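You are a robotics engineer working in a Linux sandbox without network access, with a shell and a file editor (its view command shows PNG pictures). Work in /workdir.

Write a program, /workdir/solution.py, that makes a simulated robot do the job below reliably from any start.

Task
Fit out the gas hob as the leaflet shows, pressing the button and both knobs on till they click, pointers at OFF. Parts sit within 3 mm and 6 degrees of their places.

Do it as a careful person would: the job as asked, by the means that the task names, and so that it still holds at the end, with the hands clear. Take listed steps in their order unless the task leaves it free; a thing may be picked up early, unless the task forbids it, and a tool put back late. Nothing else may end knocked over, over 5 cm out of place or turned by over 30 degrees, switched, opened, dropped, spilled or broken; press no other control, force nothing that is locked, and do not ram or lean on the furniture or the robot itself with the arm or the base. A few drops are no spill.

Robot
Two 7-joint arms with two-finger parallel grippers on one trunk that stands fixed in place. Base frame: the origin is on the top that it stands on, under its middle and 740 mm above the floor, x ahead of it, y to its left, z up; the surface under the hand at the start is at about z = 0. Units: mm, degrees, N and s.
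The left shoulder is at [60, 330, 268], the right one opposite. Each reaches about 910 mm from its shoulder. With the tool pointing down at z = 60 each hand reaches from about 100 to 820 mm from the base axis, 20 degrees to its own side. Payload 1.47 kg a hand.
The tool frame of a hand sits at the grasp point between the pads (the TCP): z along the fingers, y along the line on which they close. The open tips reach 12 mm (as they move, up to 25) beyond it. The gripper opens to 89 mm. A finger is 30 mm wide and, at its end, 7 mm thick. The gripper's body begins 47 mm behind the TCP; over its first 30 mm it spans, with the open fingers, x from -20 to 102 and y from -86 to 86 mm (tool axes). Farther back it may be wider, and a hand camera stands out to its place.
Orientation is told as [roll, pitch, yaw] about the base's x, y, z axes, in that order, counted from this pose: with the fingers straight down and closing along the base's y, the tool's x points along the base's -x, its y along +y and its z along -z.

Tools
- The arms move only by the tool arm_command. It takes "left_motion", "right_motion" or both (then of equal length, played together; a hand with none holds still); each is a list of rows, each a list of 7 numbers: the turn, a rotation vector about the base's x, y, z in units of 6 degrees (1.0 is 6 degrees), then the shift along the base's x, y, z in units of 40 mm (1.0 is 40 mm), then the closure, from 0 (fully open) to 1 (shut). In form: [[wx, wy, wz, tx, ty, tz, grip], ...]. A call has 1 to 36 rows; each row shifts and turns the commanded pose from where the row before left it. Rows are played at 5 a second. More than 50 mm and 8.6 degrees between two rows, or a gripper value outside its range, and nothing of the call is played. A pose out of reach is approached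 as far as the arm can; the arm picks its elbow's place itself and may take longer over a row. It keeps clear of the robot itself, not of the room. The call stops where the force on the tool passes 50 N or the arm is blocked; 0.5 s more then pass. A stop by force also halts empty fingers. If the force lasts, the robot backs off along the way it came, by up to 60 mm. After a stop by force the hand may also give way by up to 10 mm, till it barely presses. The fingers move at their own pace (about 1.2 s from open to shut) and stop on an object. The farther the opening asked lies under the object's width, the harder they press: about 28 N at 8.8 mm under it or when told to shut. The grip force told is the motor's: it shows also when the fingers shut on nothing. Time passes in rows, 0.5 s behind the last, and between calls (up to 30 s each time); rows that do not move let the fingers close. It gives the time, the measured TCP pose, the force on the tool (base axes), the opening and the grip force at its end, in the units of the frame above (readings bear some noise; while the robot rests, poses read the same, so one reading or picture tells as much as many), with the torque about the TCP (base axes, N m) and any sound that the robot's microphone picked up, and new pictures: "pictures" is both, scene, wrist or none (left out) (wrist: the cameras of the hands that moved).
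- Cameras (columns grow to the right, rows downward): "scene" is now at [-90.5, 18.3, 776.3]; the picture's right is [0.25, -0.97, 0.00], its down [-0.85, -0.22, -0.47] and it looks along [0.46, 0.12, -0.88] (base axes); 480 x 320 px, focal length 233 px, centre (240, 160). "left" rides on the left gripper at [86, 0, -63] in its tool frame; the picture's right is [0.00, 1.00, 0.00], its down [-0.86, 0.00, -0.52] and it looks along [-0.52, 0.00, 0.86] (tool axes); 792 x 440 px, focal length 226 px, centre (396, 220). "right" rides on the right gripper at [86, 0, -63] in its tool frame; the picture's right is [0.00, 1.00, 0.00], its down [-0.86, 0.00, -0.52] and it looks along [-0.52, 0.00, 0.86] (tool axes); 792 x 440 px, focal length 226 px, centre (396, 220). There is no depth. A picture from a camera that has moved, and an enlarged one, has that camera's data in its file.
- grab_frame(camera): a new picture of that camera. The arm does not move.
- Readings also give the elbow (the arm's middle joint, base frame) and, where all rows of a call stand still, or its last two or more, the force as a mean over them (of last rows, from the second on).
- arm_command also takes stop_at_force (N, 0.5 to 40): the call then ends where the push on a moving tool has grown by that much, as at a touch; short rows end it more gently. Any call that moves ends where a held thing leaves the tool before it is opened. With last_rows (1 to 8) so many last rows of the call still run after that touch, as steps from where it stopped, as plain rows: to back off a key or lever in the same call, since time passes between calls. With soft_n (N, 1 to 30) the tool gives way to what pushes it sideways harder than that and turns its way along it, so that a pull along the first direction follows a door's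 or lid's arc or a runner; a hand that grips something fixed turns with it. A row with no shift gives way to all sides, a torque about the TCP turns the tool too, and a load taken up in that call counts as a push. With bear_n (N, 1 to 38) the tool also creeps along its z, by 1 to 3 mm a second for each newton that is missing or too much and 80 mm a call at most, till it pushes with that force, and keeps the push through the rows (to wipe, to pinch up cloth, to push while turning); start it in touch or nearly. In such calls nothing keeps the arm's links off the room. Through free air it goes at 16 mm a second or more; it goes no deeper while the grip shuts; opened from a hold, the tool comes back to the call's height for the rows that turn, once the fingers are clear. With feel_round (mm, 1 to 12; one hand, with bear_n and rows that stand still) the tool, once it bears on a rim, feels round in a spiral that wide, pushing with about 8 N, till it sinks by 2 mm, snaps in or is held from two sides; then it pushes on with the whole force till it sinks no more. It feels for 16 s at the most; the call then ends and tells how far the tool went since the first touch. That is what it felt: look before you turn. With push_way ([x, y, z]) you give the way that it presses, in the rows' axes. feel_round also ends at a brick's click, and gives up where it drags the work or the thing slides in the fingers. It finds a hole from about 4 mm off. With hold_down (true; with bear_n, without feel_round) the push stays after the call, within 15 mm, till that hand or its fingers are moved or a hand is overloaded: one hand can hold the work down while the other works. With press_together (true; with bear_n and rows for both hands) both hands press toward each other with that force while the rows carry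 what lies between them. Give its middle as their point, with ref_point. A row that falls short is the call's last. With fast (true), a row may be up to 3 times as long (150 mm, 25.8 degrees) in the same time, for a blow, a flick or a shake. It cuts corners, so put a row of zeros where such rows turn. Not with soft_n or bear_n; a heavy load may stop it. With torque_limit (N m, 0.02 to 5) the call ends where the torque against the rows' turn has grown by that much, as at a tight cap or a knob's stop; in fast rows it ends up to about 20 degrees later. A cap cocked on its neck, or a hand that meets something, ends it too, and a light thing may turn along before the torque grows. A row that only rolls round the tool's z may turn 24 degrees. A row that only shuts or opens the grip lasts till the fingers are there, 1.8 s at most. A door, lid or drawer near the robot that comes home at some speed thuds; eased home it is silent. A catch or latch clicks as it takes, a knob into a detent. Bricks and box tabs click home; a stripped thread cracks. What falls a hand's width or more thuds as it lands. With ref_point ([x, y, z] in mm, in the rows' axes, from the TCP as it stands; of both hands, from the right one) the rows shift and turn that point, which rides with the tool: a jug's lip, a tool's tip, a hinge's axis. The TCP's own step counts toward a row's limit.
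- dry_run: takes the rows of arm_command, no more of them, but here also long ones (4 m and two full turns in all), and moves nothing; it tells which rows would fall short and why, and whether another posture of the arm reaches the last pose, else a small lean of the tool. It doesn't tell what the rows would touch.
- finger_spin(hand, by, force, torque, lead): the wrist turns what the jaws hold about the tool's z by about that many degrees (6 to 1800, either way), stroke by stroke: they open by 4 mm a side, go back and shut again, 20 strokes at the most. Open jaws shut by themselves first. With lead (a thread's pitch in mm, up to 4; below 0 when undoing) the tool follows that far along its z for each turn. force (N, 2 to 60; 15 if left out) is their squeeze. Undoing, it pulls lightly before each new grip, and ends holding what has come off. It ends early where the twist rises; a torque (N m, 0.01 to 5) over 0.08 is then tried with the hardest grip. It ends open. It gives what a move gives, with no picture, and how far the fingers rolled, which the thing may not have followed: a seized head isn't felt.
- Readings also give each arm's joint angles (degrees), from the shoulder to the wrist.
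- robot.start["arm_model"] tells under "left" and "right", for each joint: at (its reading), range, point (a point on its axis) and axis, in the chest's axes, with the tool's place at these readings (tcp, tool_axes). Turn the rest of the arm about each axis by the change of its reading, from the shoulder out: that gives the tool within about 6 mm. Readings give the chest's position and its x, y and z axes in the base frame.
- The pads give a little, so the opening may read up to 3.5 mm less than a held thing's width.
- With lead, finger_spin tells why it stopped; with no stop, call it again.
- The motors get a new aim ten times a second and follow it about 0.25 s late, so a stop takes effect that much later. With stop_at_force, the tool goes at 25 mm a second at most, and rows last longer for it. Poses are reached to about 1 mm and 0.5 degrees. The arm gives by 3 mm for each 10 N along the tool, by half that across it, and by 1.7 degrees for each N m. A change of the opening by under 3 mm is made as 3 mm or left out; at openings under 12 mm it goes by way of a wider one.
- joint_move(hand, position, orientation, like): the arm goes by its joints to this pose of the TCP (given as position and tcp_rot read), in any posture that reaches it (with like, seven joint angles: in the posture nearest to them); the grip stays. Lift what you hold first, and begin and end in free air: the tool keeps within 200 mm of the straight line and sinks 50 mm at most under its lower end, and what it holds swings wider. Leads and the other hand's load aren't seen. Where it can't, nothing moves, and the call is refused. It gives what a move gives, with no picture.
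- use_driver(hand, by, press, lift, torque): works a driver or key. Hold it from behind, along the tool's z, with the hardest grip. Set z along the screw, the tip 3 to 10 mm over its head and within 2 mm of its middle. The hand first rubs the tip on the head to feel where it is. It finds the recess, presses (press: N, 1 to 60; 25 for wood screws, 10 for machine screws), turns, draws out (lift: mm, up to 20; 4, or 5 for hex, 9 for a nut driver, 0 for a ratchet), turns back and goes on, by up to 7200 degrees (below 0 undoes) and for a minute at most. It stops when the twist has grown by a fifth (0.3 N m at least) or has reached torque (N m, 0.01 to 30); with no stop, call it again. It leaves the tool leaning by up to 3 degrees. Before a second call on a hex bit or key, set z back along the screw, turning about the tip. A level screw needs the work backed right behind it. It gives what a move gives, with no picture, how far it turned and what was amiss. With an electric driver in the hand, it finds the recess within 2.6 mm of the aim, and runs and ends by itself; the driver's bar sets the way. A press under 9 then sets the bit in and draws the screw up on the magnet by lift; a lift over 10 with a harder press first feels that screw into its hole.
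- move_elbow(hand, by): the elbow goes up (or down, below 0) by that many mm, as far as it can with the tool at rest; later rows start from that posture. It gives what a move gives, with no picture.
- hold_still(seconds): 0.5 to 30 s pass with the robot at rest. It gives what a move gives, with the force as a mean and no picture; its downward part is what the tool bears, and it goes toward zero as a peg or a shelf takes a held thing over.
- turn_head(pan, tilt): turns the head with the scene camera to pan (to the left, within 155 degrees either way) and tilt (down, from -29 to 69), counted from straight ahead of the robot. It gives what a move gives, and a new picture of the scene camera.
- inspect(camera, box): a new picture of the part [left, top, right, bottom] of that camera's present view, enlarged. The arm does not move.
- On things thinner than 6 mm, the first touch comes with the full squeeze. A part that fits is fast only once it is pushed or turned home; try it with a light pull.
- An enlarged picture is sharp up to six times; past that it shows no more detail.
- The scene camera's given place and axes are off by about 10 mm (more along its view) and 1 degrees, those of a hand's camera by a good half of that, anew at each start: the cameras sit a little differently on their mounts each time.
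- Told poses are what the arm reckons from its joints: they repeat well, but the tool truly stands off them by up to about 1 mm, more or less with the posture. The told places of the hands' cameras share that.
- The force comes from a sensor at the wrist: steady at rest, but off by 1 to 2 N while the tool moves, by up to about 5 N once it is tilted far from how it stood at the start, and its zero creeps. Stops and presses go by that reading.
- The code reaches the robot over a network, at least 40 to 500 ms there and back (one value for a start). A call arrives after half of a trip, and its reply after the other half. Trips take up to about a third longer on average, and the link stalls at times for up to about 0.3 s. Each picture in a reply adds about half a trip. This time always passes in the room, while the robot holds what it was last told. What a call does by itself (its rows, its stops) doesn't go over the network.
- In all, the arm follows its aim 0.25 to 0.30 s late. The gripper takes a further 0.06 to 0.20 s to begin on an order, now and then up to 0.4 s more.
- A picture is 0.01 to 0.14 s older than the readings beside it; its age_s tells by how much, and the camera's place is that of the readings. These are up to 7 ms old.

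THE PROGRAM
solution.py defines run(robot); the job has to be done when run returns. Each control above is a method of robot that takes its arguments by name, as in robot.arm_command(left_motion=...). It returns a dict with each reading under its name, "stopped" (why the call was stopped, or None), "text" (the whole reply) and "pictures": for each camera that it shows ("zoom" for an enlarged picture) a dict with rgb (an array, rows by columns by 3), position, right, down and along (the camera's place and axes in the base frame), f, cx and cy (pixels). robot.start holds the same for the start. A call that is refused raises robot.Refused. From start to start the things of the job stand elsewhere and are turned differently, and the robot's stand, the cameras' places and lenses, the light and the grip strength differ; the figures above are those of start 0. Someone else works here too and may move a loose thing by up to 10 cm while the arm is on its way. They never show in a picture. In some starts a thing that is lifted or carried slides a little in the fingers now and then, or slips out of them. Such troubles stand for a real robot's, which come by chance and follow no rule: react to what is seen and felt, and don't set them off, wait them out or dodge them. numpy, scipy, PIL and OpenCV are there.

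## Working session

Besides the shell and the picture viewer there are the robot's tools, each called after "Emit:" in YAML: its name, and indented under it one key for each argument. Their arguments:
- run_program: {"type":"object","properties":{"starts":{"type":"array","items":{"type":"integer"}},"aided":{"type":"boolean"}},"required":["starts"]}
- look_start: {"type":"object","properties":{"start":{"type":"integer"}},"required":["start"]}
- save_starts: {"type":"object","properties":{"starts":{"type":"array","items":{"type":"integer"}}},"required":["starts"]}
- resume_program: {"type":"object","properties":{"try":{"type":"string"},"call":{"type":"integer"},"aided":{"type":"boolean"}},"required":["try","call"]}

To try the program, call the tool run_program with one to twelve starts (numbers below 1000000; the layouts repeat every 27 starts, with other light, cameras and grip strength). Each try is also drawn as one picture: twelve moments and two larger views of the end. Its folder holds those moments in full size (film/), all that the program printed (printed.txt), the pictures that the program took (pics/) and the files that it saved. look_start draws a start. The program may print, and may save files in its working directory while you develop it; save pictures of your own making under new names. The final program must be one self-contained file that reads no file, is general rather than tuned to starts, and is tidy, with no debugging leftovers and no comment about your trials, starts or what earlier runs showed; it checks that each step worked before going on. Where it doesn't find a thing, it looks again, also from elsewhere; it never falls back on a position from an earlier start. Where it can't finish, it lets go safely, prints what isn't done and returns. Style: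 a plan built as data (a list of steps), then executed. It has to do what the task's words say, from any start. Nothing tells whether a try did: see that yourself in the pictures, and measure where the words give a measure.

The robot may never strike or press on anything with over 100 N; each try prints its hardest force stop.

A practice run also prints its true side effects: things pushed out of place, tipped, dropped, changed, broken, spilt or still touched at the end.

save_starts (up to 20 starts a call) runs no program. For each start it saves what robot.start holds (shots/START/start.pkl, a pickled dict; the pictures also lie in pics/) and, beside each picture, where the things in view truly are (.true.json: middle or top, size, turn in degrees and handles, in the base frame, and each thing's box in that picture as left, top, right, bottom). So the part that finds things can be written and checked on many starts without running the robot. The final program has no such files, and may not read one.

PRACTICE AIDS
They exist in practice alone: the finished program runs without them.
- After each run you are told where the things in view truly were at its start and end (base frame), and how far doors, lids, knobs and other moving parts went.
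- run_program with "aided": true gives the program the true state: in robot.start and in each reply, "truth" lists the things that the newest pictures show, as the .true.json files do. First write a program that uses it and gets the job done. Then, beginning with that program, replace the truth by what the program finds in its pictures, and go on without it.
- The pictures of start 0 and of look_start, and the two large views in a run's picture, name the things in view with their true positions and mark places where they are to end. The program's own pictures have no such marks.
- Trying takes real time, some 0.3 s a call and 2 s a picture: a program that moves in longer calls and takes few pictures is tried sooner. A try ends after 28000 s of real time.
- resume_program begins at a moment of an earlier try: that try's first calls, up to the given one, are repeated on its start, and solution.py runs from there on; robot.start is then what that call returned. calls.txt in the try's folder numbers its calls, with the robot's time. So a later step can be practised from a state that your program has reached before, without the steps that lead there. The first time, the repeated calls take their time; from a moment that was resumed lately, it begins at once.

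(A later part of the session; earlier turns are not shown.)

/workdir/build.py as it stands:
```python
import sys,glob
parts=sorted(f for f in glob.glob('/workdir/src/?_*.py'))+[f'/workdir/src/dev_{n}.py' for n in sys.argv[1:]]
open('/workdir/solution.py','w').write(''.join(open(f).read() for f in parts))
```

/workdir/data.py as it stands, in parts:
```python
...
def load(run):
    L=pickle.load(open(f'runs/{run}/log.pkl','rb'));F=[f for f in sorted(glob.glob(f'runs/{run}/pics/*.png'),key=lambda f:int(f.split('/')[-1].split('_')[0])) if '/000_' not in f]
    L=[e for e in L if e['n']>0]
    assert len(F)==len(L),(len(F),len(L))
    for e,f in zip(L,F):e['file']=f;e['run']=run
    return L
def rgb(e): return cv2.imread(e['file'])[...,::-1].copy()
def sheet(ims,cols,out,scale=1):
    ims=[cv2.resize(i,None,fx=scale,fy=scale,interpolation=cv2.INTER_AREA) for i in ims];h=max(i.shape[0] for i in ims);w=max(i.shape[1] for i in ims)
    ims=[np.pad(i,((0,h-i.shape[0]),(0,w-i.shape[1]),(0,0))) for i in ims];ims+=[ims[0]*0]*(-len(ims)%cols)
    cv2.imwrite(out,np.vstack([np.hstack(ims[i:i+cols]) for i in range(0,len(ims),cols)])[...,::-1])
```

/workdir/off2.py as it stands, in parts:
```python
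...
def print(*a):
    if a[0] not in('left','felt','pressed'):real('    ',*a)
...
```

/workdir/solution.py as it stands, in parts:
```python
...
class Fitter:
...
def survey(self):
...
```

```bash
cd /workdir && cat src/dev_truth.py src/dev_log.py data.py lay.py off2.py off2d.py t3.py vis.py
```

```text
# ======== truth in place of perception
KINDS = {k.name: k for k in ROUND_KINDS + (SUPPORT,)}; KINDS['hob knob'] = KNOB
def tpose(t):
    return upright(*t['centre'][:2], t['centre'][2] - t['size'][2] / 2, t['yaw'])
def sync(self):
    b = self.bench; b.loose = []
    for t in TRUTH:
        if t['name'] == 'gas hob': b.hob = upright(*t['centre'][:2], 0, t['yaw'])
        elif t['name'] == 'gas hob leaflet': b.leaflet = upright(*t['centre'][:2], 0, t['yaw'] + 180)
    for t in TRUTH:
        if t['name'] in KINDS and not any(s.kind is KINDS[t['name']] and apart(b.seat(s), tpose(t)) < 10 for s in b.fitted): b.loose.append(Part(KINDS[t['name']], tpose(t)))
def survey(self):
    b = self.bench
    b.top, b.top_half = find_bench_top(self.head_sweep((-85, 85, 15)))
    print('top', b.top[:2, 3].round(), round(yaw_of(b.top)), b.top_half.round())
    for h in self.rig.hands: self.spin(h, next(self.lookouts(h)), (-120, 0, 120))
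    sync(self)
    print('leaflet in top', apply(inverse(b.top), b.leaflet[:3, 3]).round(), round(wrap(yaw_of(b.leaflet) - yaw_of(b.top))), len(b.loose))
    for h in self.rig.hands[::-1]: self.hob_views(h)
    sync(self)
def near(self, kind, pose):
    ts = [t for t in self.rig.truth or [] if KINDS.get(t['name']) is kind]
    return min(ts, key=lambda t: apart(tpose(t), pose), default=None)
def measure_loose(self, hand, part):
    self.wide(hand); t = near(self, part.kind, part.pose)
    if t is None: print('NOT SEEN'); return
    if apart(tpose(t), part.pose) > 3: print('   MOVED', part.pose[:3, 3].round(), t)
    part.pose = tpose(t)
def measure_held(self, hand):
    g = hand.held; p = hand.pose @ inverse(g.tool)
    self.zoomed(hand, apply(p, [0, 0, g.kind.height * .8]), g.kind.radius * 1.3 + 12); t = near(self, g.kind, p)
    if t is None: print('HELD NOT SEEN'); return
    d = (tpose(t)[:3, 3] - p[:3, 3]) @ hand.pose[:3, :3]
    if np.abs(d).max() > 1.6 or t['tilt'] > 1: print('   SLID', d.round(1), t['tilt'], t['yaw'], round(yaw_of(p)), hand.opening)
    if np.abs(d).max() > 1.6: p[:3, 3] = tpose(t)[:3, 3]; g.tool = inverse(p) @ hand.pose
def measure_hob(self, hand):
    self.wide(hand)
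    for t in self.rig.truth:
        if t['name'] == 'gas hob':
            if apart(tpose(t), self.bench.hob) > .5: print('   HOB MOVED', self.bench.hob[:2, 3], t['centre'], t['yaw'])
            self.bench.hob = upright(*t['centre'][:2], 0, t['yaw'])
def check_seated(self, hand, step):
    self.wide(hand); t = near(self, step.kind, self.bench.seat(step))
    print('   seated', t and ((tpose(t)[:3, 3] - self.bench.seat(step)[:3, 3]).round(1), t['tilt'], wrap(t['yaw'] - yaw_of(self.bench.hob), step.kind.period or 1)))
def make_sure_of(self, kind):
    if not any(p.kind is kind for p in self.bench.loose):
        h = next(h for h in self.rig.hands if not h.is_parked); self.wide(h)
        self.spin(h, next(self.lookouts(h)), (-120, 0, 120)); sync(self)
        print('   FOUND', [t for t in TRUTH if KINDS.get(t['name']) is kind])
Eyes.survey, Eyes.measure_loose, Eyes.measure_held, Eyes.measure_hob, Eyes.check_seated, Eyes.make_sure_of = survey, measure_loose, measure_held, measure_hob, check_seated, make_sure_of


# ======== development logging
import sys, pickle, time, traceback, os
LOG = []; TRUTH = []; TAG = ['']
def _merge(things):
    for t in things or []:
        same = [u for u in TRUTH if u['name'] == t['name']]
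        twin = t['name'] in ('pan support', 'hob knob')
        d = [math.dist(u['centre'], t['centre']) for u in same]
        n = sum(u['name'] == t['name'] for u in things)
        if same and (not twin or len(same) == 2 or min(d) < 3):
            TRUTH[[id(u) for u in TRUTH].index(id(same[int(np.argmin(d))]))] = t
        else:
            TRUTH.append(t)
_call = Rig.call
def call(self, control, **a):
    t0 = time.process_time()
    try:
        r = _call(self, control, **a)
    except Exception as e:
        print('   REFUSED', control, {k: np.round(v, 0).tolist() if isinstance(v, list) else v for k, v in a.items() if 'motion' not in k}, str(e)[:160]); raise
    self.n = getattr(self, 'n', 0) + 1
    if r.get('pictures'):
        self.truth = r.get('truth'); _merge(self.truth)
    ex = [ln[:200] for ln in r['text'].split('\n') if not ln.startswith(('left_', 'right_', 'chest', 'head', 'time_s', 'truth')) and 'joints allow' not in ln] if 'time_s' in r and not r.get('pictures') else []
    ex = [e.replace("the commanded pose now lies on the row's line, as far along as the tool got", '').replace('the force on the tool changed by as much as was asked', 'touch') for e in ex]
    if ex and not (len(ex) == 1 and 'touch; ' in ex[0]):
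        h = a.get('hand') or ('left' if 'left_motion' in a else 'right')
        print('  ', self.n, r['time_s'], control, h, r[h + '_position'], r[h + '_tcp_rot'], 'w', r[h + '_grip_width'], *ex)
    return r
Rig.call = call
_view = Eyes.view
def view(self, camera, picture):
    v = _view(self, camera, picture)
    hand = next((h for h in self.rig.hands if h.side == camera), None)
    f = sys._getframe(1); names = []
    while f is not None and len(names) < 5:
        names.append(f.f_code.co_name); f = f.f_back
    LOG.append(dict(n=getattr(self.rig, 'n', 0), camera=camera, by=names, step=TAG[0], picture={k: x for k, x in picture.items() if k != 'rgb'}, body=self.rig.spheres(), truth=getattr(self.rig, 'truth', None),
                    all=list(TRUTH), tool=hand and hand.pose, opening=hand and hand.opening, mount=self.mounts[camera].copy(), held=hand and hand.held and (hand.held.kind.name, hand.held.tool),
                    hob=self.bench.hob, leaflet=self.bench.leaflet, top=(self.bench.top, self.bench.top_half), loose=[(p.kind.name, p.pose) for p in self.bench.loose], fitted=[PLAN.index(s) for s in self.bench.fitted]))
    return v
Eyes.view = view
_do = Fitter.do
def do(self, step, *a):
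    TAG[0] = step.label; print('==', step.label, 'call', self.rig.n, 't', self.rig.readings['time_s'])
    return _do(self, step, *a)
Fitter.do = do
_choose = Chooser.choose
def choose(self, step):
    m = _choose(self, step)
    print('   move', m.hand.side, m.grip.pitch, m.part.pose[:2, 3].round(), '' if m.onward is None else m.onward[:2, 3].round(), '' if m.slide is None else m.slide.round())
    return m
Chooser.choose = choose
_run = run
def run(robot):
    real = sys.stdout; sys.stdout = open('out.txt', 'w', buffering=1); t0 = time.time()
    _merge(robot.start.get('truth'))
    try:
        _run(robot)
    except Exception:
        print(traceback.format_exc())
    print('real s', round(time.time() - t0), 'cpu', round(time.process_time()))
    pickle.dump(LOG, open('log.pkl', 'wb')); sys.stdout = real
import pickle,glob,cv2,numpy as np
def load(run):
    L=pickle.load(open(f'runs/{run}/log.pkl','rb'));F=[f for f in sorted(glob.glob(f'runs/{run}/pics/*.png'),key=lambda f:int(f.split('/')[-1].split('_')[0])) if '/000_' not in f]
    L=[e for e in L if e['n']>0]
    assert len(F)==len(L),(len(F),len(L))
    for e,f in zip(L,F):e['file']=f;e['run']=run
    return L
def rgb(e): return cv2.imread(e['file'])[...,::-1].copy()
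def sheet(ims,cols,out,scale=1):
    ims=[cv2.resize(i,None,fx=scale,fy=scale,interpolation=cv2.INTER_AREA) for i in ims];h=max(i.shape[0] for i in ims);w=max(i.shape[1] for i in ims)
    ims=[np.pad(i,((0,h-i.shape[0]),(0,w-i.shape[1]),(0,0))) for i in ims];ims+=[ims[0]*0]*(-len(ims)%cols)
    cv2.imwrite(out,np.vstack([np.hstack(ims[i:i+cols]) for i in range(0,len(ims),cols)])[...,::-1])
import json,glob,numpy as np,cv2
def truth(n):
    T=[]
    for m in [k for k in range(0,2000) if k%27==n%27]:
      for f in glob.glob(f'shots/{m}/pics/*.true.json'):
        d=json.load(open(f));d=d if isinstance(d,list) else d.get('things',d)
        for t in d:
            c=t.get('centre') or t.get('middle')
            if not any(u['name']==t['name'] and np.hypot(*(np.array(u['centre'])-c)[:2])<3 for u in T): T.append(dict(t,centre=c))
    return T
if __name__=='__main__':
    print(open('shots/0/pics/000_scene.true.json').read()[:600])
    ims=[]
    for n in range(27):
        T=truth(n);im=np.full((330,300,3),255,'u1');s=.17
        P=lambda x,y:(int(150-y*s),int(200-x*s))
        for y in(330,-330):cv2.circle(im,P(60,y),int(60*s),(0,0,0),1);cv2.circle(im,P(60,y),int(724*s),(200,200,200),1)
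        cv2.circle(im,P(0,0),int(55*s),(0,0,0),-1)
        for t in T:
            c=t['centre'];sz=t['size'];a=np.radians(t['yaw']);R=np.array([[np.cos(a),-np.sin(a)],[np.sin(a),np.cos(a)]])
            col={'gas hob':(120,120,120),'pan support':(0,0,0),'gas hob leaflet':(255,0,0),'spark button':(0,0,255),'hob knob':(0,160,0)}.get(t['name'],(0,140,255))
            if sz[0]>100:
                pts=[P(*(np.array(c[:2])+R@[i*sz[0]/2,j*sz[1]/2])) for i,j in((1,1),(1,-1),(-1,-1),(-1,1))];cv2.polylines(im,[np.array(pts)],True,col,1)
                if t['name']=='gas hob':cv2.circle(im,P(*(np.array(c[:2])+R@[183,72])),2,(0,0,255),-1)
            else: cv2.circle(im,P(*c[:2]),max(2,int(sz[0]/2*s)),col,-1)
        cv2.putText(im,f'{n}: {len(T)}',(5,20),0,.6,(0,0,0),1);cv2.rectangle(im,(0,0),(299,329),(0,0,0),1);ims.append(im[:300])
    ims.append(ims[0]*0)
    cv2.imwrite('v/lay.png',np.vstack([np.hstack(ims[i:i+7]) for i in range(0,28,7)]))
import sys,pickle,time,glob,copy
exec(''.join(open(f).read() for f in sorted(glob.glob('src/?_*.py'))))
from lay import truth
K={k.name:k for k in ROUND_KINDS+(SUPPORT,)};K['hob knob']=KNOB
class Mock:
    class Refused(Exception):pass
    def __init__(s,n):
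        s.start=pickle.load(open(f'shots/{n}/start.pkl','rb'));s.r=dict(s.start);s.arm={h:Arm(s.start,h) for h in('left','right')};s.w=0;s.hops=0;s.t=0
    def set(s,h,q):
        T=s.arm[h].tool_pose(q);s.r=dict(s.r,stopped=None,heard='snap');s.r[h+'_joint angles']=q;s.r[h+'_position']=T[:3,3];s.r[h+'_elbow']=s.arm[h].frames(q)[1][3][0];s.r[h+'_tcp_rot']=Rotation.from_matrix(T[:3,:3]@TOOL_DOWN).as_euler('xyz',degrees=True);return s.r
    def joint_move(s,hand,position,orientation,like):
        s.hops+=1;s.t+=1+np.abs(np.array(like)-s.r[hand+'_joint angles']).max()/45;return s.set(hand,np.array(like))
    def arm_command(s,left_motion=None,right_motion=None,**k):
        h='left' if left_motion else 'right';M=np.array(left_motion or right_motion);q=np.array(s.r[h+'_joint angles']);s.t+=.6+len(M)/5
        d=M[:,3:6].sum(0)*40
        if k.get('stop_at_force') and d[2]<-9:d[2]+=6 if -25<d[2] else 0
        q=s.arm[h].shifted(q,d)[-1,0];r=s.set(h,q);r[h+'_grip_width']=max((1-M[-1,6])*88.7,s.w);return r
def go(n):
    m=Mock(n);f=Fitter(m);b=f.bench;e=f.eyes;B=Bench()
    for t in truth(n):
        c=t['centre']
        if t['name']=='gas hob':B.hob=upright(*c[:2],0,t['yaw'])
        elif t['name']=='gas hob leaflet':B.leaflet=upright(*c[:2],0,t['yaw']+180)
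        else:B.loose.append(Part(K[t['name']],upright(*c[:2],0,t['yaw'])))
    b.top,b.top_half=find_bench_top([e.view(k,p) for k,p in m.start['pictures'].items()])
    for k in('wide','measure_loose','measure_held','measure_hob','check_seated','make_sure_of'):setattr(e,k,lambda *a:None)
    t0=time.time();out=[]
    out+=[round(yaw_of(b.top)),b.top_half.round(),[round(apply(inverse(b.top),h.arm.shoulder)[1]+b.top_half[1]) for h in f.rig.hands]]
    for h in f.rig.hands:out.append(len(e.spin(h,next(e.lookouts(h)),(-120,0,120))))
    b.hob,b.leaflet,b.loose=B.hob,B.leaflet,B.loose
    for h in f.rig.hands[::-1]:out.append(len(e.hob_views(h)))
    out.append(f'h{m.hops}')
    for step in PLAN:
        if not any(p.kind is step.kind for p in b.loose):b.fitted[step]=1;continue
        m.w=step.kind.width;h0=m.hops
        try:f.do(step)
        except Setback as x:out.append('FAIL '+step.label);break
        out.append(f'{m.hops-h0}{CH.pop()}');CH.append('')
    real(n,*out,f'sim {m.t:.0f} cpu {time.time()-t0:.0f}',flush=True)
CH=[''];_c=Chooser.choose
def choose(s,st):
    m=_c(s,st);CH[-1]+=m.hand.side[0]+str(m.grip.pitch or '');return m
Chooser.choose=choose
real=print
def print(*a):
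    if a[0] not in('left','felt','pressed'):real('    ',*a)
for n in map(int,sys.argv[1:]):
    try:go(n)
    except Setback as x:real(n,'SURVEY FAIL',x)
src=open('off2.py').read()
a,b=src.split('real=print')
exec(a)
_r=RouteSearch.run;F=[]
def route(S,*x):
    s=S.space;start,goal=S.ends
    try:return _r(S,*x)
    except Setback:
        real('   from',start.round().astype(int),'to',goal.round().astype(int),np.round(s.clearance(np.array([start,goal]))).tolist(),s.arm.tool_pose(start)[:3,3].round(),s.arm.tool_pose(goal)[:3,3].round());raise
RouteSearch.run=route
exec('real=print'+b)
from vis import *
import pickle
from mont import mont
np.set_printoptions(precision=2,suppress=True,linewidth=150)
L=pickle.load(open('runs/008_start0/log.pkl','rb'))
x0=pickle.load(open('v/x.pkl','rb'))
for k in (3,9): x0[k:k+3]+=3*np.array([0,-.517,.856])
F=[['dot',183.1,99.6,42,2.6,1],['dot',183.1,25.3,42,2.6,1],
['cupi',42.2,0,56,15,0],['cupo',42.2,0,56.3,24.7,0],['cupi',-133,0,56,22,0],['cupo',-133,0,56.3,31.7,0],
['si',116,74,47.3,5.9,0],['so',116,74,47.3,8.8,0],['si',-32,-74,47.3,5.9,0],['so',-32,-74,47.3,8.8,0],['si',-59,74,47.3,5.9,0],['so',-59,74,47.3,8.8,0],
['sp',183,73,55.6,2.9,0],['sp',183,-2,55.6,2.9,0],['st',183,-74,52.6,2.9,0],['el',42.2,32,62.5,3,0]]
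G=[green(p['rgb']) for p in L];Y=[np.log(cv2.GaussianBlur(p['rgb'].astype('f4'),(0,0),.7)+10) for p in L]
nF=len(F);nV=len(L)//2
x=np.r_[x0,230,115,np.array([f[1:5] for f in F]).ravel(),np.zeros(nV*6)]
def cam(i,x):
    pic=L[i];c=Cam(pic,x[3:9] if pic['hand']=='left' else x[9:15]);e=x[17+4*nF+6*(i//2):][:6]
    c.p=c.p+e[:3];c.R=Rot.from_rotvec(e[3:],degrees=True).as_matrix()@c.R;return c
def place(P,x): return P@turn(2,x[2]).T+[x[0],x[1],0]
PR,NR=rect(230,115,42,6);PC,NC=circle([0,0,0],1,24)
def model(x):
    f=x[17:17+4*nF].reshape(-1,4)
    return np.concatenate([PR+NR*[x[15]-230,x[16]-115,0]]+[v[:3]+v[3]*NC for v in f]),np.concatenate([NR]+[NC]*nF)
xi=x.copy()
for rng in (1.5,1,.7,.5):
    obs=[];P,N=model(x);W=place(P,x);Nw=N@turn(2,x[2]).T;isr=np.arange(len(P))<len(PR)
    for i,pic in enumerate(L):
        c=cam(i,x);uv,n=normals(c,W,Nw);k=pic['f']/226
        t,pr=profile(G[i],uv,n,rng*k+1);ok=np.isfinite(pr).all(1)&((W-c.p)@c.R[:,2]>20)
        o,s=peak(t,np.nan_to_num(np.gradient(pr,axis=1)));ok1=ok&(s>.012)&isr&(((c.p-W)*Nw).sum(1)<0)
        t,pr=profile(Y[i],uv,n,rng*k+.5);o2,s=peak(t,np.nan_to_num(np.linalg.norm(np.gradient(pr,axis=1),axis=2)))
        ok2=ok&~isr&(s>.025)&(np.linalg.norm(W-c.p,axis=1)/pic['f']<.8)
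        o=np.where(isr,o,o2);ok=ok1|ok2
        obs.append((ok,(uv+o[:,None]*n)[ok],n[ok]))
    def res(x):
        W=place(model(x)[0],x)
        return np.concatenate([((cam(i,x).proj(W[ok])-m)*n).sum(1) for i,(ok,m,n) in enumerate(obs)])
    pw=np.r_[np.zeros(17),np.ones(4*nF)*.3,np.tile([2,2,2,15,15,15],nV)]
    from scipy.optimize import approx_fprime
    for it in range(3):
        r=res(x);J=approx_fprime(x,res,1e-4);w=1/(1+(r/.4)**2)
        x=x-np.linalg.solve((J.T*w)@J+np.diag(pw**2+1e-6),J.T@(w*r)+pw**2*(x-xi))
    print(rng,x[:17],np.median(np.abs(r)),len(r))
for f,v in zip(F,x[17:17+4*nF].reshape(-1,4)): print(f[0],v)
print(x[17+4*nF:].reshape(-1,6).T)
pickle.dump(x,open('v/x2.pkl','wb'))
ims=[]
for i in (1,9,19,17):
    im=cv2.resize(L[i]['rgb'],None,fx=3,fy=3,interpolation=cv2.INTER_CUBIC)
    for u in cam(i,x).proj(place(model(x)[0],x)):
        if np.abs(u).max()<3000: cv2.circle(im,tuple(((u+.5)*3-.5).round().astype(int)),1,(255,0,0),-1)
    ims.append(im[300:900,700:1500])
mont(ims,'v/a.png',2)
import numpy as np,cv2
from scipy.optimize import least_squares
from scipy.ndimage import map_coordinates
from kin import *
class Cam:
    def __init__(s,pic,fix=np.zeros(6)):
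        R=np.stack([pic['right'],pic['down'],pic['along']],1)
        s.R=R@Rot.from_rotvec(fix[3:],degrees=True).as_matrix();s.p=pic['position']+R@fix[:3]
        s.f=pic['f'];s.c=np.array([pic['cx'],pic['cy']])-.5
    def proj(s,P):
        d=(P-s.p)@s.R;return s.c+s.f*d[...,:2]/np.maximum(d[...,2:],1)
    def hit(s,uv,z):
        uv=np.asarray(uv,float);d=np.concatenate([(uv-s.c)/s.f,np.ones(uv.shape[:-1]+(1,))],-1)@s.R.T
        return s.p+d*((z-s.p[2])/d[...,2])[...,None]
def circle(c,r,n=48):
    a=np.arange(n)*2*np.pi/n;N=np.stack([np.cos(a),np.sin(a),0*a],1)
    return np.array(c)+r*N,N
def rect(hx,hy,z,step=4):
    P=[];N=[]
    for sg in(1,-1):
        for x in np.arange(-hx+6,hx-5,step):P.append([x,sg*hy,z]);N.append([0,sg,0])
        for y in np.arange(-hy+6,hy-5,step):P.append([sg*hx,y,z]);N.append([sg,0,0])
    return np.array(P,float),np.array(N,float)
def normals(cam,P,N):
    uv=cam.proj(P);t=cam.proj(P+np.cross(UP,N)*.1)-uv;n=unit(np.stack([t[:,1],-t[:,0]],1))
    return uv,n*np.sign(((cam.proj(P+N*.1)-uv)*n).sum(1))[:,None]
def profile(ch,uv,n,rng,step=.5):
    t=np.arange(-rng,rng+step/2,step);g=(uv[:,None]+t[None,:,None]*n[:,None]).astype('f4')
    return t,cv2.remap(ch,g[...,0],g[...,1],cv2.INTER_LINEAR,borderValue=np.nan)
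def peak(t,s):
    k=np.clip(np.argmax(s,1),1,len(t)-2);i=np.arange(len(s));a,b,c=s[i,k-1],s[i,k],s[i,k+1]
    return t[k]+np.clip(.5*(a-c)/np.minimum(a-2*b+c,-1e-9),-1,1)*(t[1]-t[0]),b
def green(rgb):
    f=cv2.GaussianBlur(rgb.astype('f4'),(0,0),.7)+8
    return np.log(f[...,1]/np.sqrt(f[...,0]*f[...,2]))
```

```bash
cd /workdir && python3 -c "
from data import *
for r in ('017_start0','017_start7'):
    L=load(r)
    print(len(L))
    for i,e in enumerate(L): 
        if r=='017_start0': print(i,e['n'],e['camera'],e['by'][:3],e['step'][:14],round(e['picture']['f']),None if e['tool'] is None else e['tool'][:3,3].round())
L=load('017_start0')
sheet([rgb(e) for e in L[3:17]],3,'v/a.png',0.8)
print(L[5]['truth'][:2])
"; grep -h -i "text\|age" start0/pics/000_left.json | head
```

```text
64
0 1 scene ['head_sweep', 'survey', 'run']  233 None
1 2 scene ['head_sweep', 'survey', 'run']  233 None
2 3 scene ['head_sweep', 'survey', 'run']  233 None
3 8 left ['wide', 'spin', 'survey']  226 [360. 330. 400.]
4 10 left ['wide', 'spin', 'survey']  226 [360. 330. 400.]
5 12 left ['wide', 'spin', 'survey']  226 [360. 329. 400.]
6 19 right ['wide', 'spin', 'survey']  226 [443.  50. 400.]
7 21 right ['wide', 'spin', 'survey']  226 [441.  52. 400.]
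8 23 right ['wide', 'spin', 'survey']  226 [442.  52. 400.]
9 25 right ['wide', 'hob_views', 'survey']  226 [326.  66. 215.]
10 27 right ['wide', 'hob_views', 'survey']  226 [280. -22. 215.]
11 29 right ['wide', 'hob_views', 'survey']  226 [192.  25. 214.]
12 31 right ['wide', 'hob_views', 'survey']  226 [238. 112. 215.]
13 43 left ['wide', 'hob_views', 'survey']  226 [361. -23. 215.]
14 45 left ['wide', 'hob_views', 'survey']  226 [289.  45. 215.]
15 47 left ['wide', 'hob_views', 'survey']  226 [357. 117. 215.]
16 49 left ['wide', 'hob_views', 'survey']  226 [429.  49. 215.]
17 52 left ['wide', 'measure_loose', 'approach'] small crown on 226 [ 127. -104.  122.]
18 58 left ['zoomed', 'measure_held', 'take'] small crown on 598 [ 127. -103.  122.]
19 61 left ['wide', 'measure_hob', 'fit'] small crown on 226 [307. 164. 104.]
20 62 left ['zoomed', 'measure_held', 'fit'] small crown on 598 [307. 164. 104.]
21 67 left ['wide', 'check_seated', 'fit'] small crown on 226 [307. 165. 122.]
22 72 left ['wide', 'measure_loose', 'approach'] large crown on 226 [173. 490. 121.]
23 78 left ['zoomed', 'measure_held', 'take'] large crown on 481 [172. 491. 120.]
24 90 left ['wide', 'measure_hob', 'fit'] large crown on 226 [304. 341. 102.]
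25 91 left ['zoomed', 'measure_held', 'fit'] large crown on 481 [304. 341. 102.]
26 96 left ['wide', 'check_seated', 'fit'] large crown on 226 [304. 341. 120.]
27 100 left ['wide', 'measure_loose', 'approach'] small cap on i 226 [ 113. -199.  121.]
28 106 left ['zoomed', 'measure_held', 'take'] small cap on i 602 [ 113. -199.  121.]
29 109 left ['wide', 'measure_hob', 'fit'] small cap on i 226 [306. 164. 114.]
30 110 left ['zoomed', 'measure_held', 'fit'] small cap on i 602 [306. 164. 114.]
31 115 left ['wide', 'check_seated', 'fit'] small cap on i 226 [306. 164. 132.]
32 119 left ['wide', 'measure_loose', 'approach'] large cap on i 226 [314. 647. 128.]
33 127 left ['wide', 'measure_loose', 'approach'] large cap on i 226 [315. 646. 127.]
34 129 left ['wide', 'measure_loose', 'approach'] large cap on i 226 [268. 627. 128.]
35 135 left ['zoomed', 'measure_held', 'take'] large cap on i 486 [267. 628. 128.]
36 138 left ['wide', 'measure_hob', 'fit'] large cap on i 226 [303. 342. 110.]
37 139 left ['zoomed', 'measure_held', 'fit'] large cap on i 486 [303. 342. 110.]
38 144 left ['wide', 'check_seated', 'fit'] large cap on i 226 [303. 341. 130.]
39 152 right ['wide', 'measure_loose', 'approach'] pan support ov 226 [ 438. -218.  160.]
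40 158 right ['zoomed', 'measure_held', 'take'] pan support ov 269 [ 441. -219.  161.]
41 162 right ['wide', 'measure_hob', 'fit'] pan support ov 226 [306. 206. 122.]
42 163 right ['zoomed', 'measure_held', 'fit'] pan support ov 269 [306. 206. 122.]
43 168 right ['wide', 'check_seated', 'fit'] pan support ov 226 [306. 206. 160.]
44 177 left ['wide', 'measure_loose', 'approach'] pan support ov 226 [523. 601. 175.]
45 183 left ['zoomed', 'measure_held', 'take'] pan support ov 270 [523. 600. 174.]
46 186 left ['wide', 'measure_hob', 'fit'] pan support ov 226 [346. 342. 124.]
47 187 left ['zoomed', 'measure_held', 'fit'] pan support ov 270 [346. 342. 124.]
48 192 left ['wide', 'check_seated', 'fit'] pan support ov 226 [346. 342. 174.]
49 200 right ['wide', 'measure_loose', 'approach'] rear knob, poi 226 [394. -72. 144.]
50 206 right ['zoomed', 'measure_held', 'take'] rear knob, poi 680 [392. -72. 144.]
51 209 right ['wide', 'measure_hob', 'fit'] rear knob, poi 226 [381.  24. 102.]
52 210 right ['zoomed', 'measure_held', 'fit'] rear knob, poi 680 [381.  24. 102.]
53 216 right ['wide', 'check_seated', 'fit'] rear knob, poi 226 [380.  24. 143.]
54 230 left ['wide', 'measure_loose', 'approach'] front knob, po 226 [149. 567. 144.]
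55 236 left ['zoomed', 'measure_held', 'take'] front knob, po 678 [148. 567. 144.]
56 241 left ['wide', 'measure_hob', 'fit'] front knob, po 226 [307.  22. 102.]
57 242 left ['zoomed', 'measure_held', 'fit'] front knob, po 678 [307.  22. 102.]
58 248 left ['wide', 'check_seated', 'fit'] front knob, po 226 [306.  23. 144.]
59 256 left ['wide', 'measure_loose', 'approach'] spark button 226 [ 235. -216.  143.]
60 262 left ['zoomed', 'measure_held', 'take'] spark button 937 [ 234. -216.  143.]
61 265 left ['wide', 'measure_hob', 'fit'] spark button 226 [236.  22.  97.]
62 266 left ['zoomed', 'measure_held', 'fit'] spark button 937 [236.  22.  97.]
63 272 left ['wide', 'check_seated', 'fit'] spark button 226 [235.  22. 143.]
60
[{'name': 'gas hob', 'centre': [306.0, 206.0, 33.0], 'size': [460.0, 230.0, 65.0], 'yaw': -89.0, 'tilt': 0, 'foot_top_z': [0.0, 65.0]}, {'name': 'large burner cap', 'centre': [315.0, 646.0, 8.0], 'size': [60.0, 60.0, 16.0], 'yaw': 74.0, 'tilt': 0, 'foot_top_z': [0.0, 16.0]}]
{"position": [267.6, 299.8, 399.6], "right": [-0.0008, 1.0, -0.0001], "down": [0.8562, 0.0006, 0.5167], "along": [0.5167, 0.0004, -0.8562], "f": 225.9, "cx": 396.0, "cy": 220.0, "age_s": 0.045}
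```

View /workdir/v/a.png

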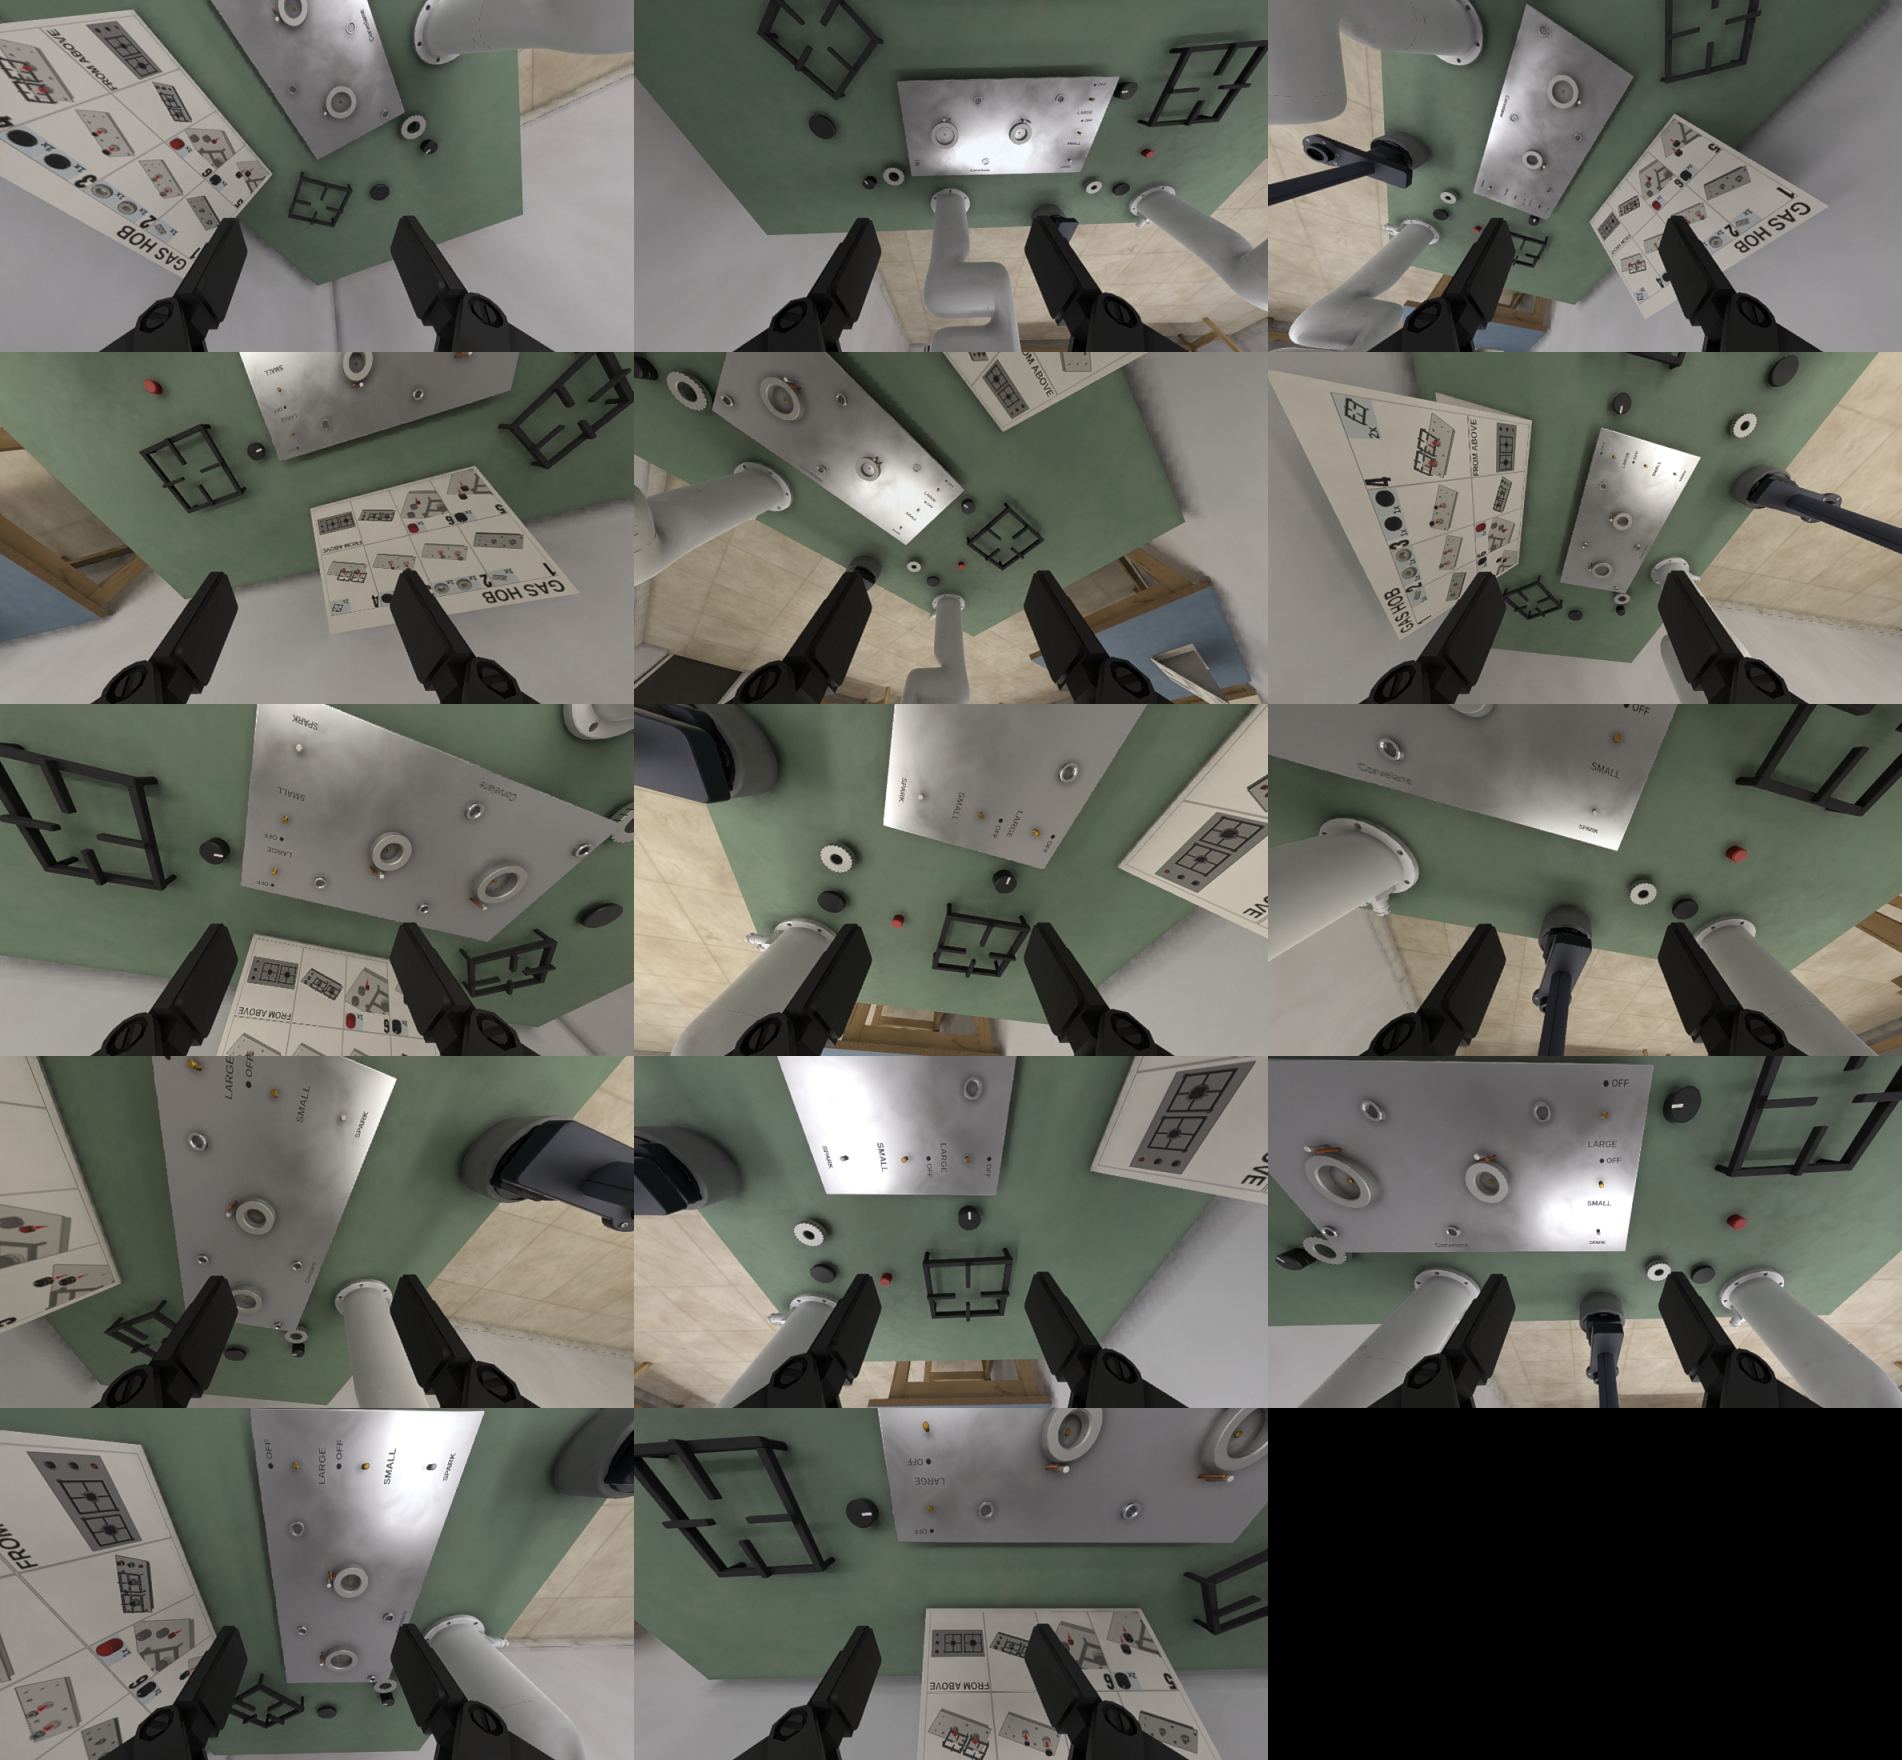

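```bash
cd /workdir && python3 -c "
from data import *
L=load('017_start0')
sheet([rgb(e) for e in L[17:22]+L[27:32]+L[44:49]+L[49:54]+L[59:64]],5,'v/a.png',0.5)
"
```

```text
(no output)
```

View /workdir/v/a.png

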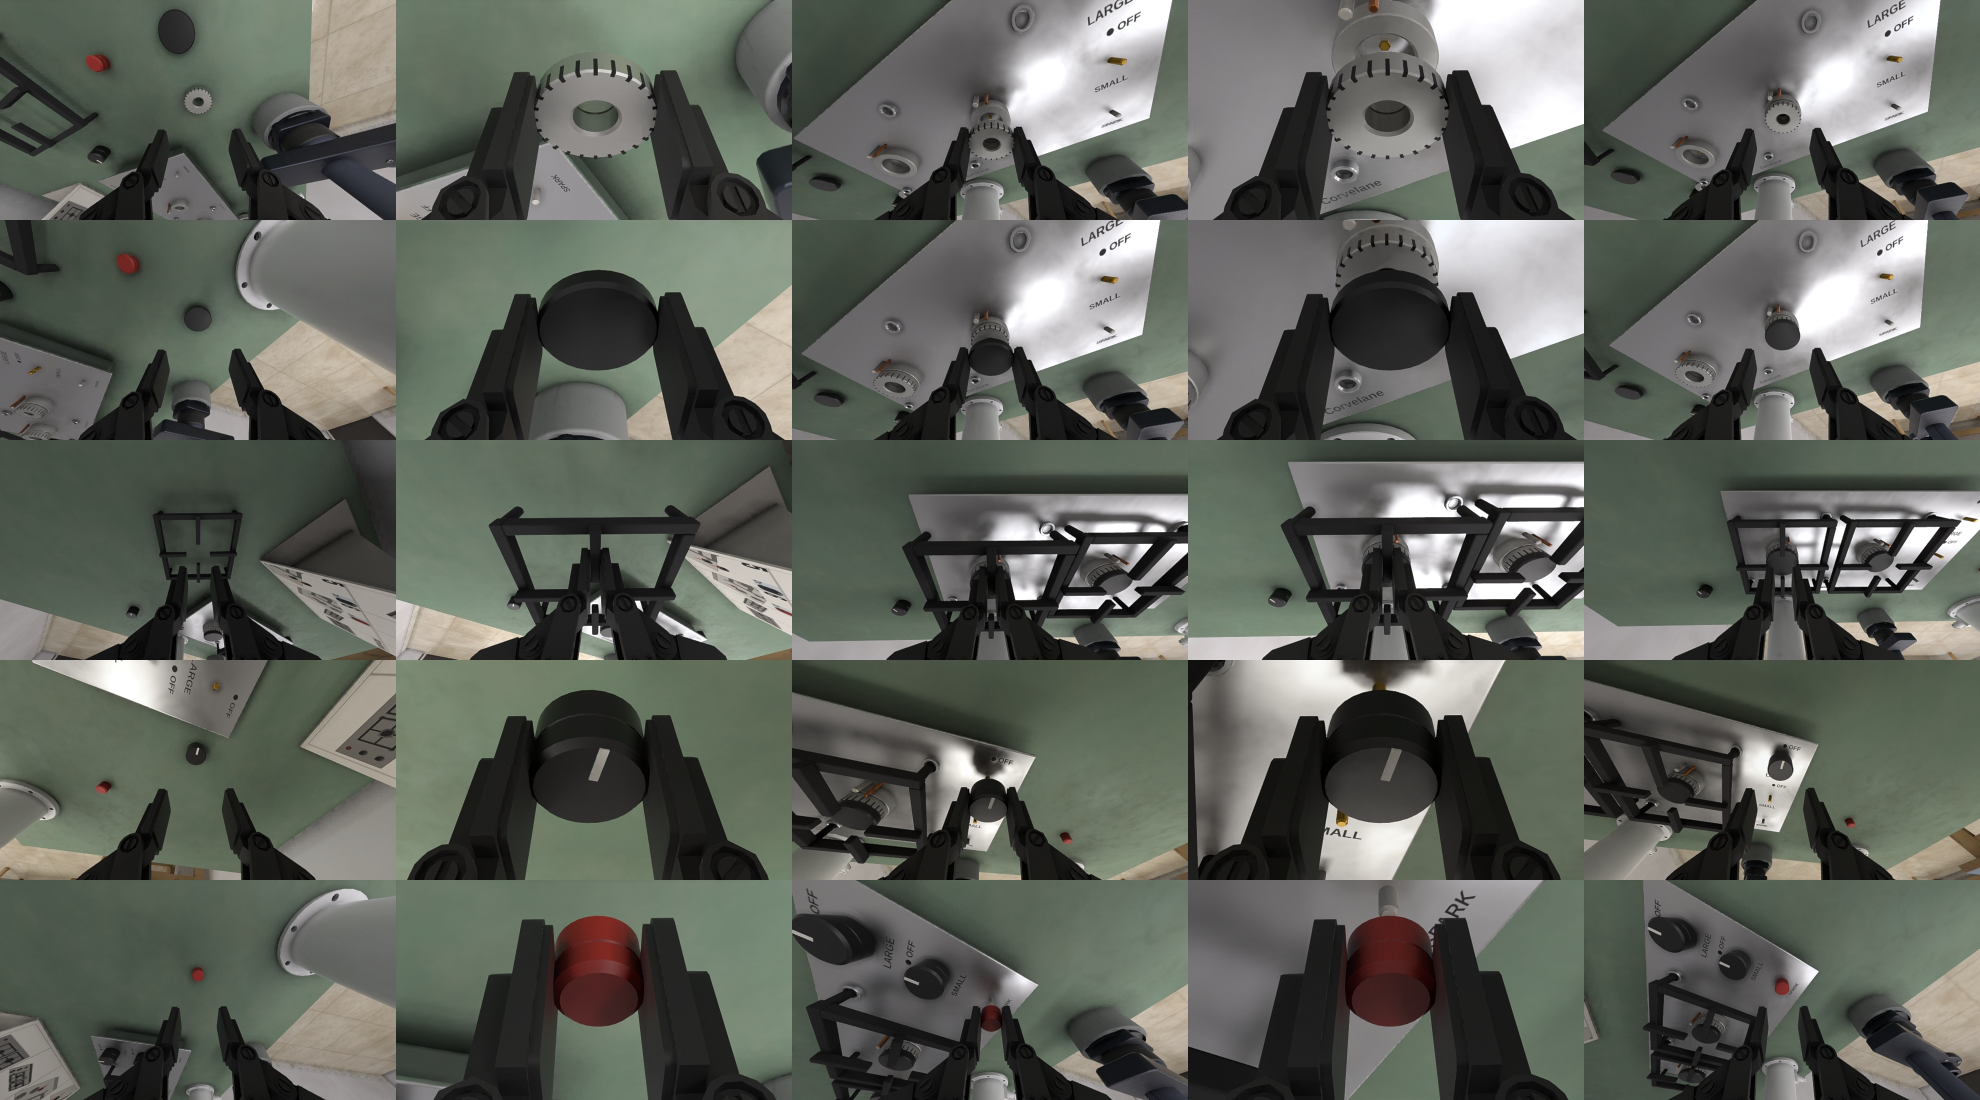

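```bash
cd /workdir && cat > src/dev_surv.py <<'EOF'


def _run(robot):
    f = Fitter(robot); f.eyes.survey()
EOF
python3 build.py truth log surv && tail -5 solution.py
```

```text
    pickle.dump(LOG, open('log.pkl', 'wb')); sys.stdout = real


def _run(robot):
    f = Fitter(robot); f.eyes.survey()
```

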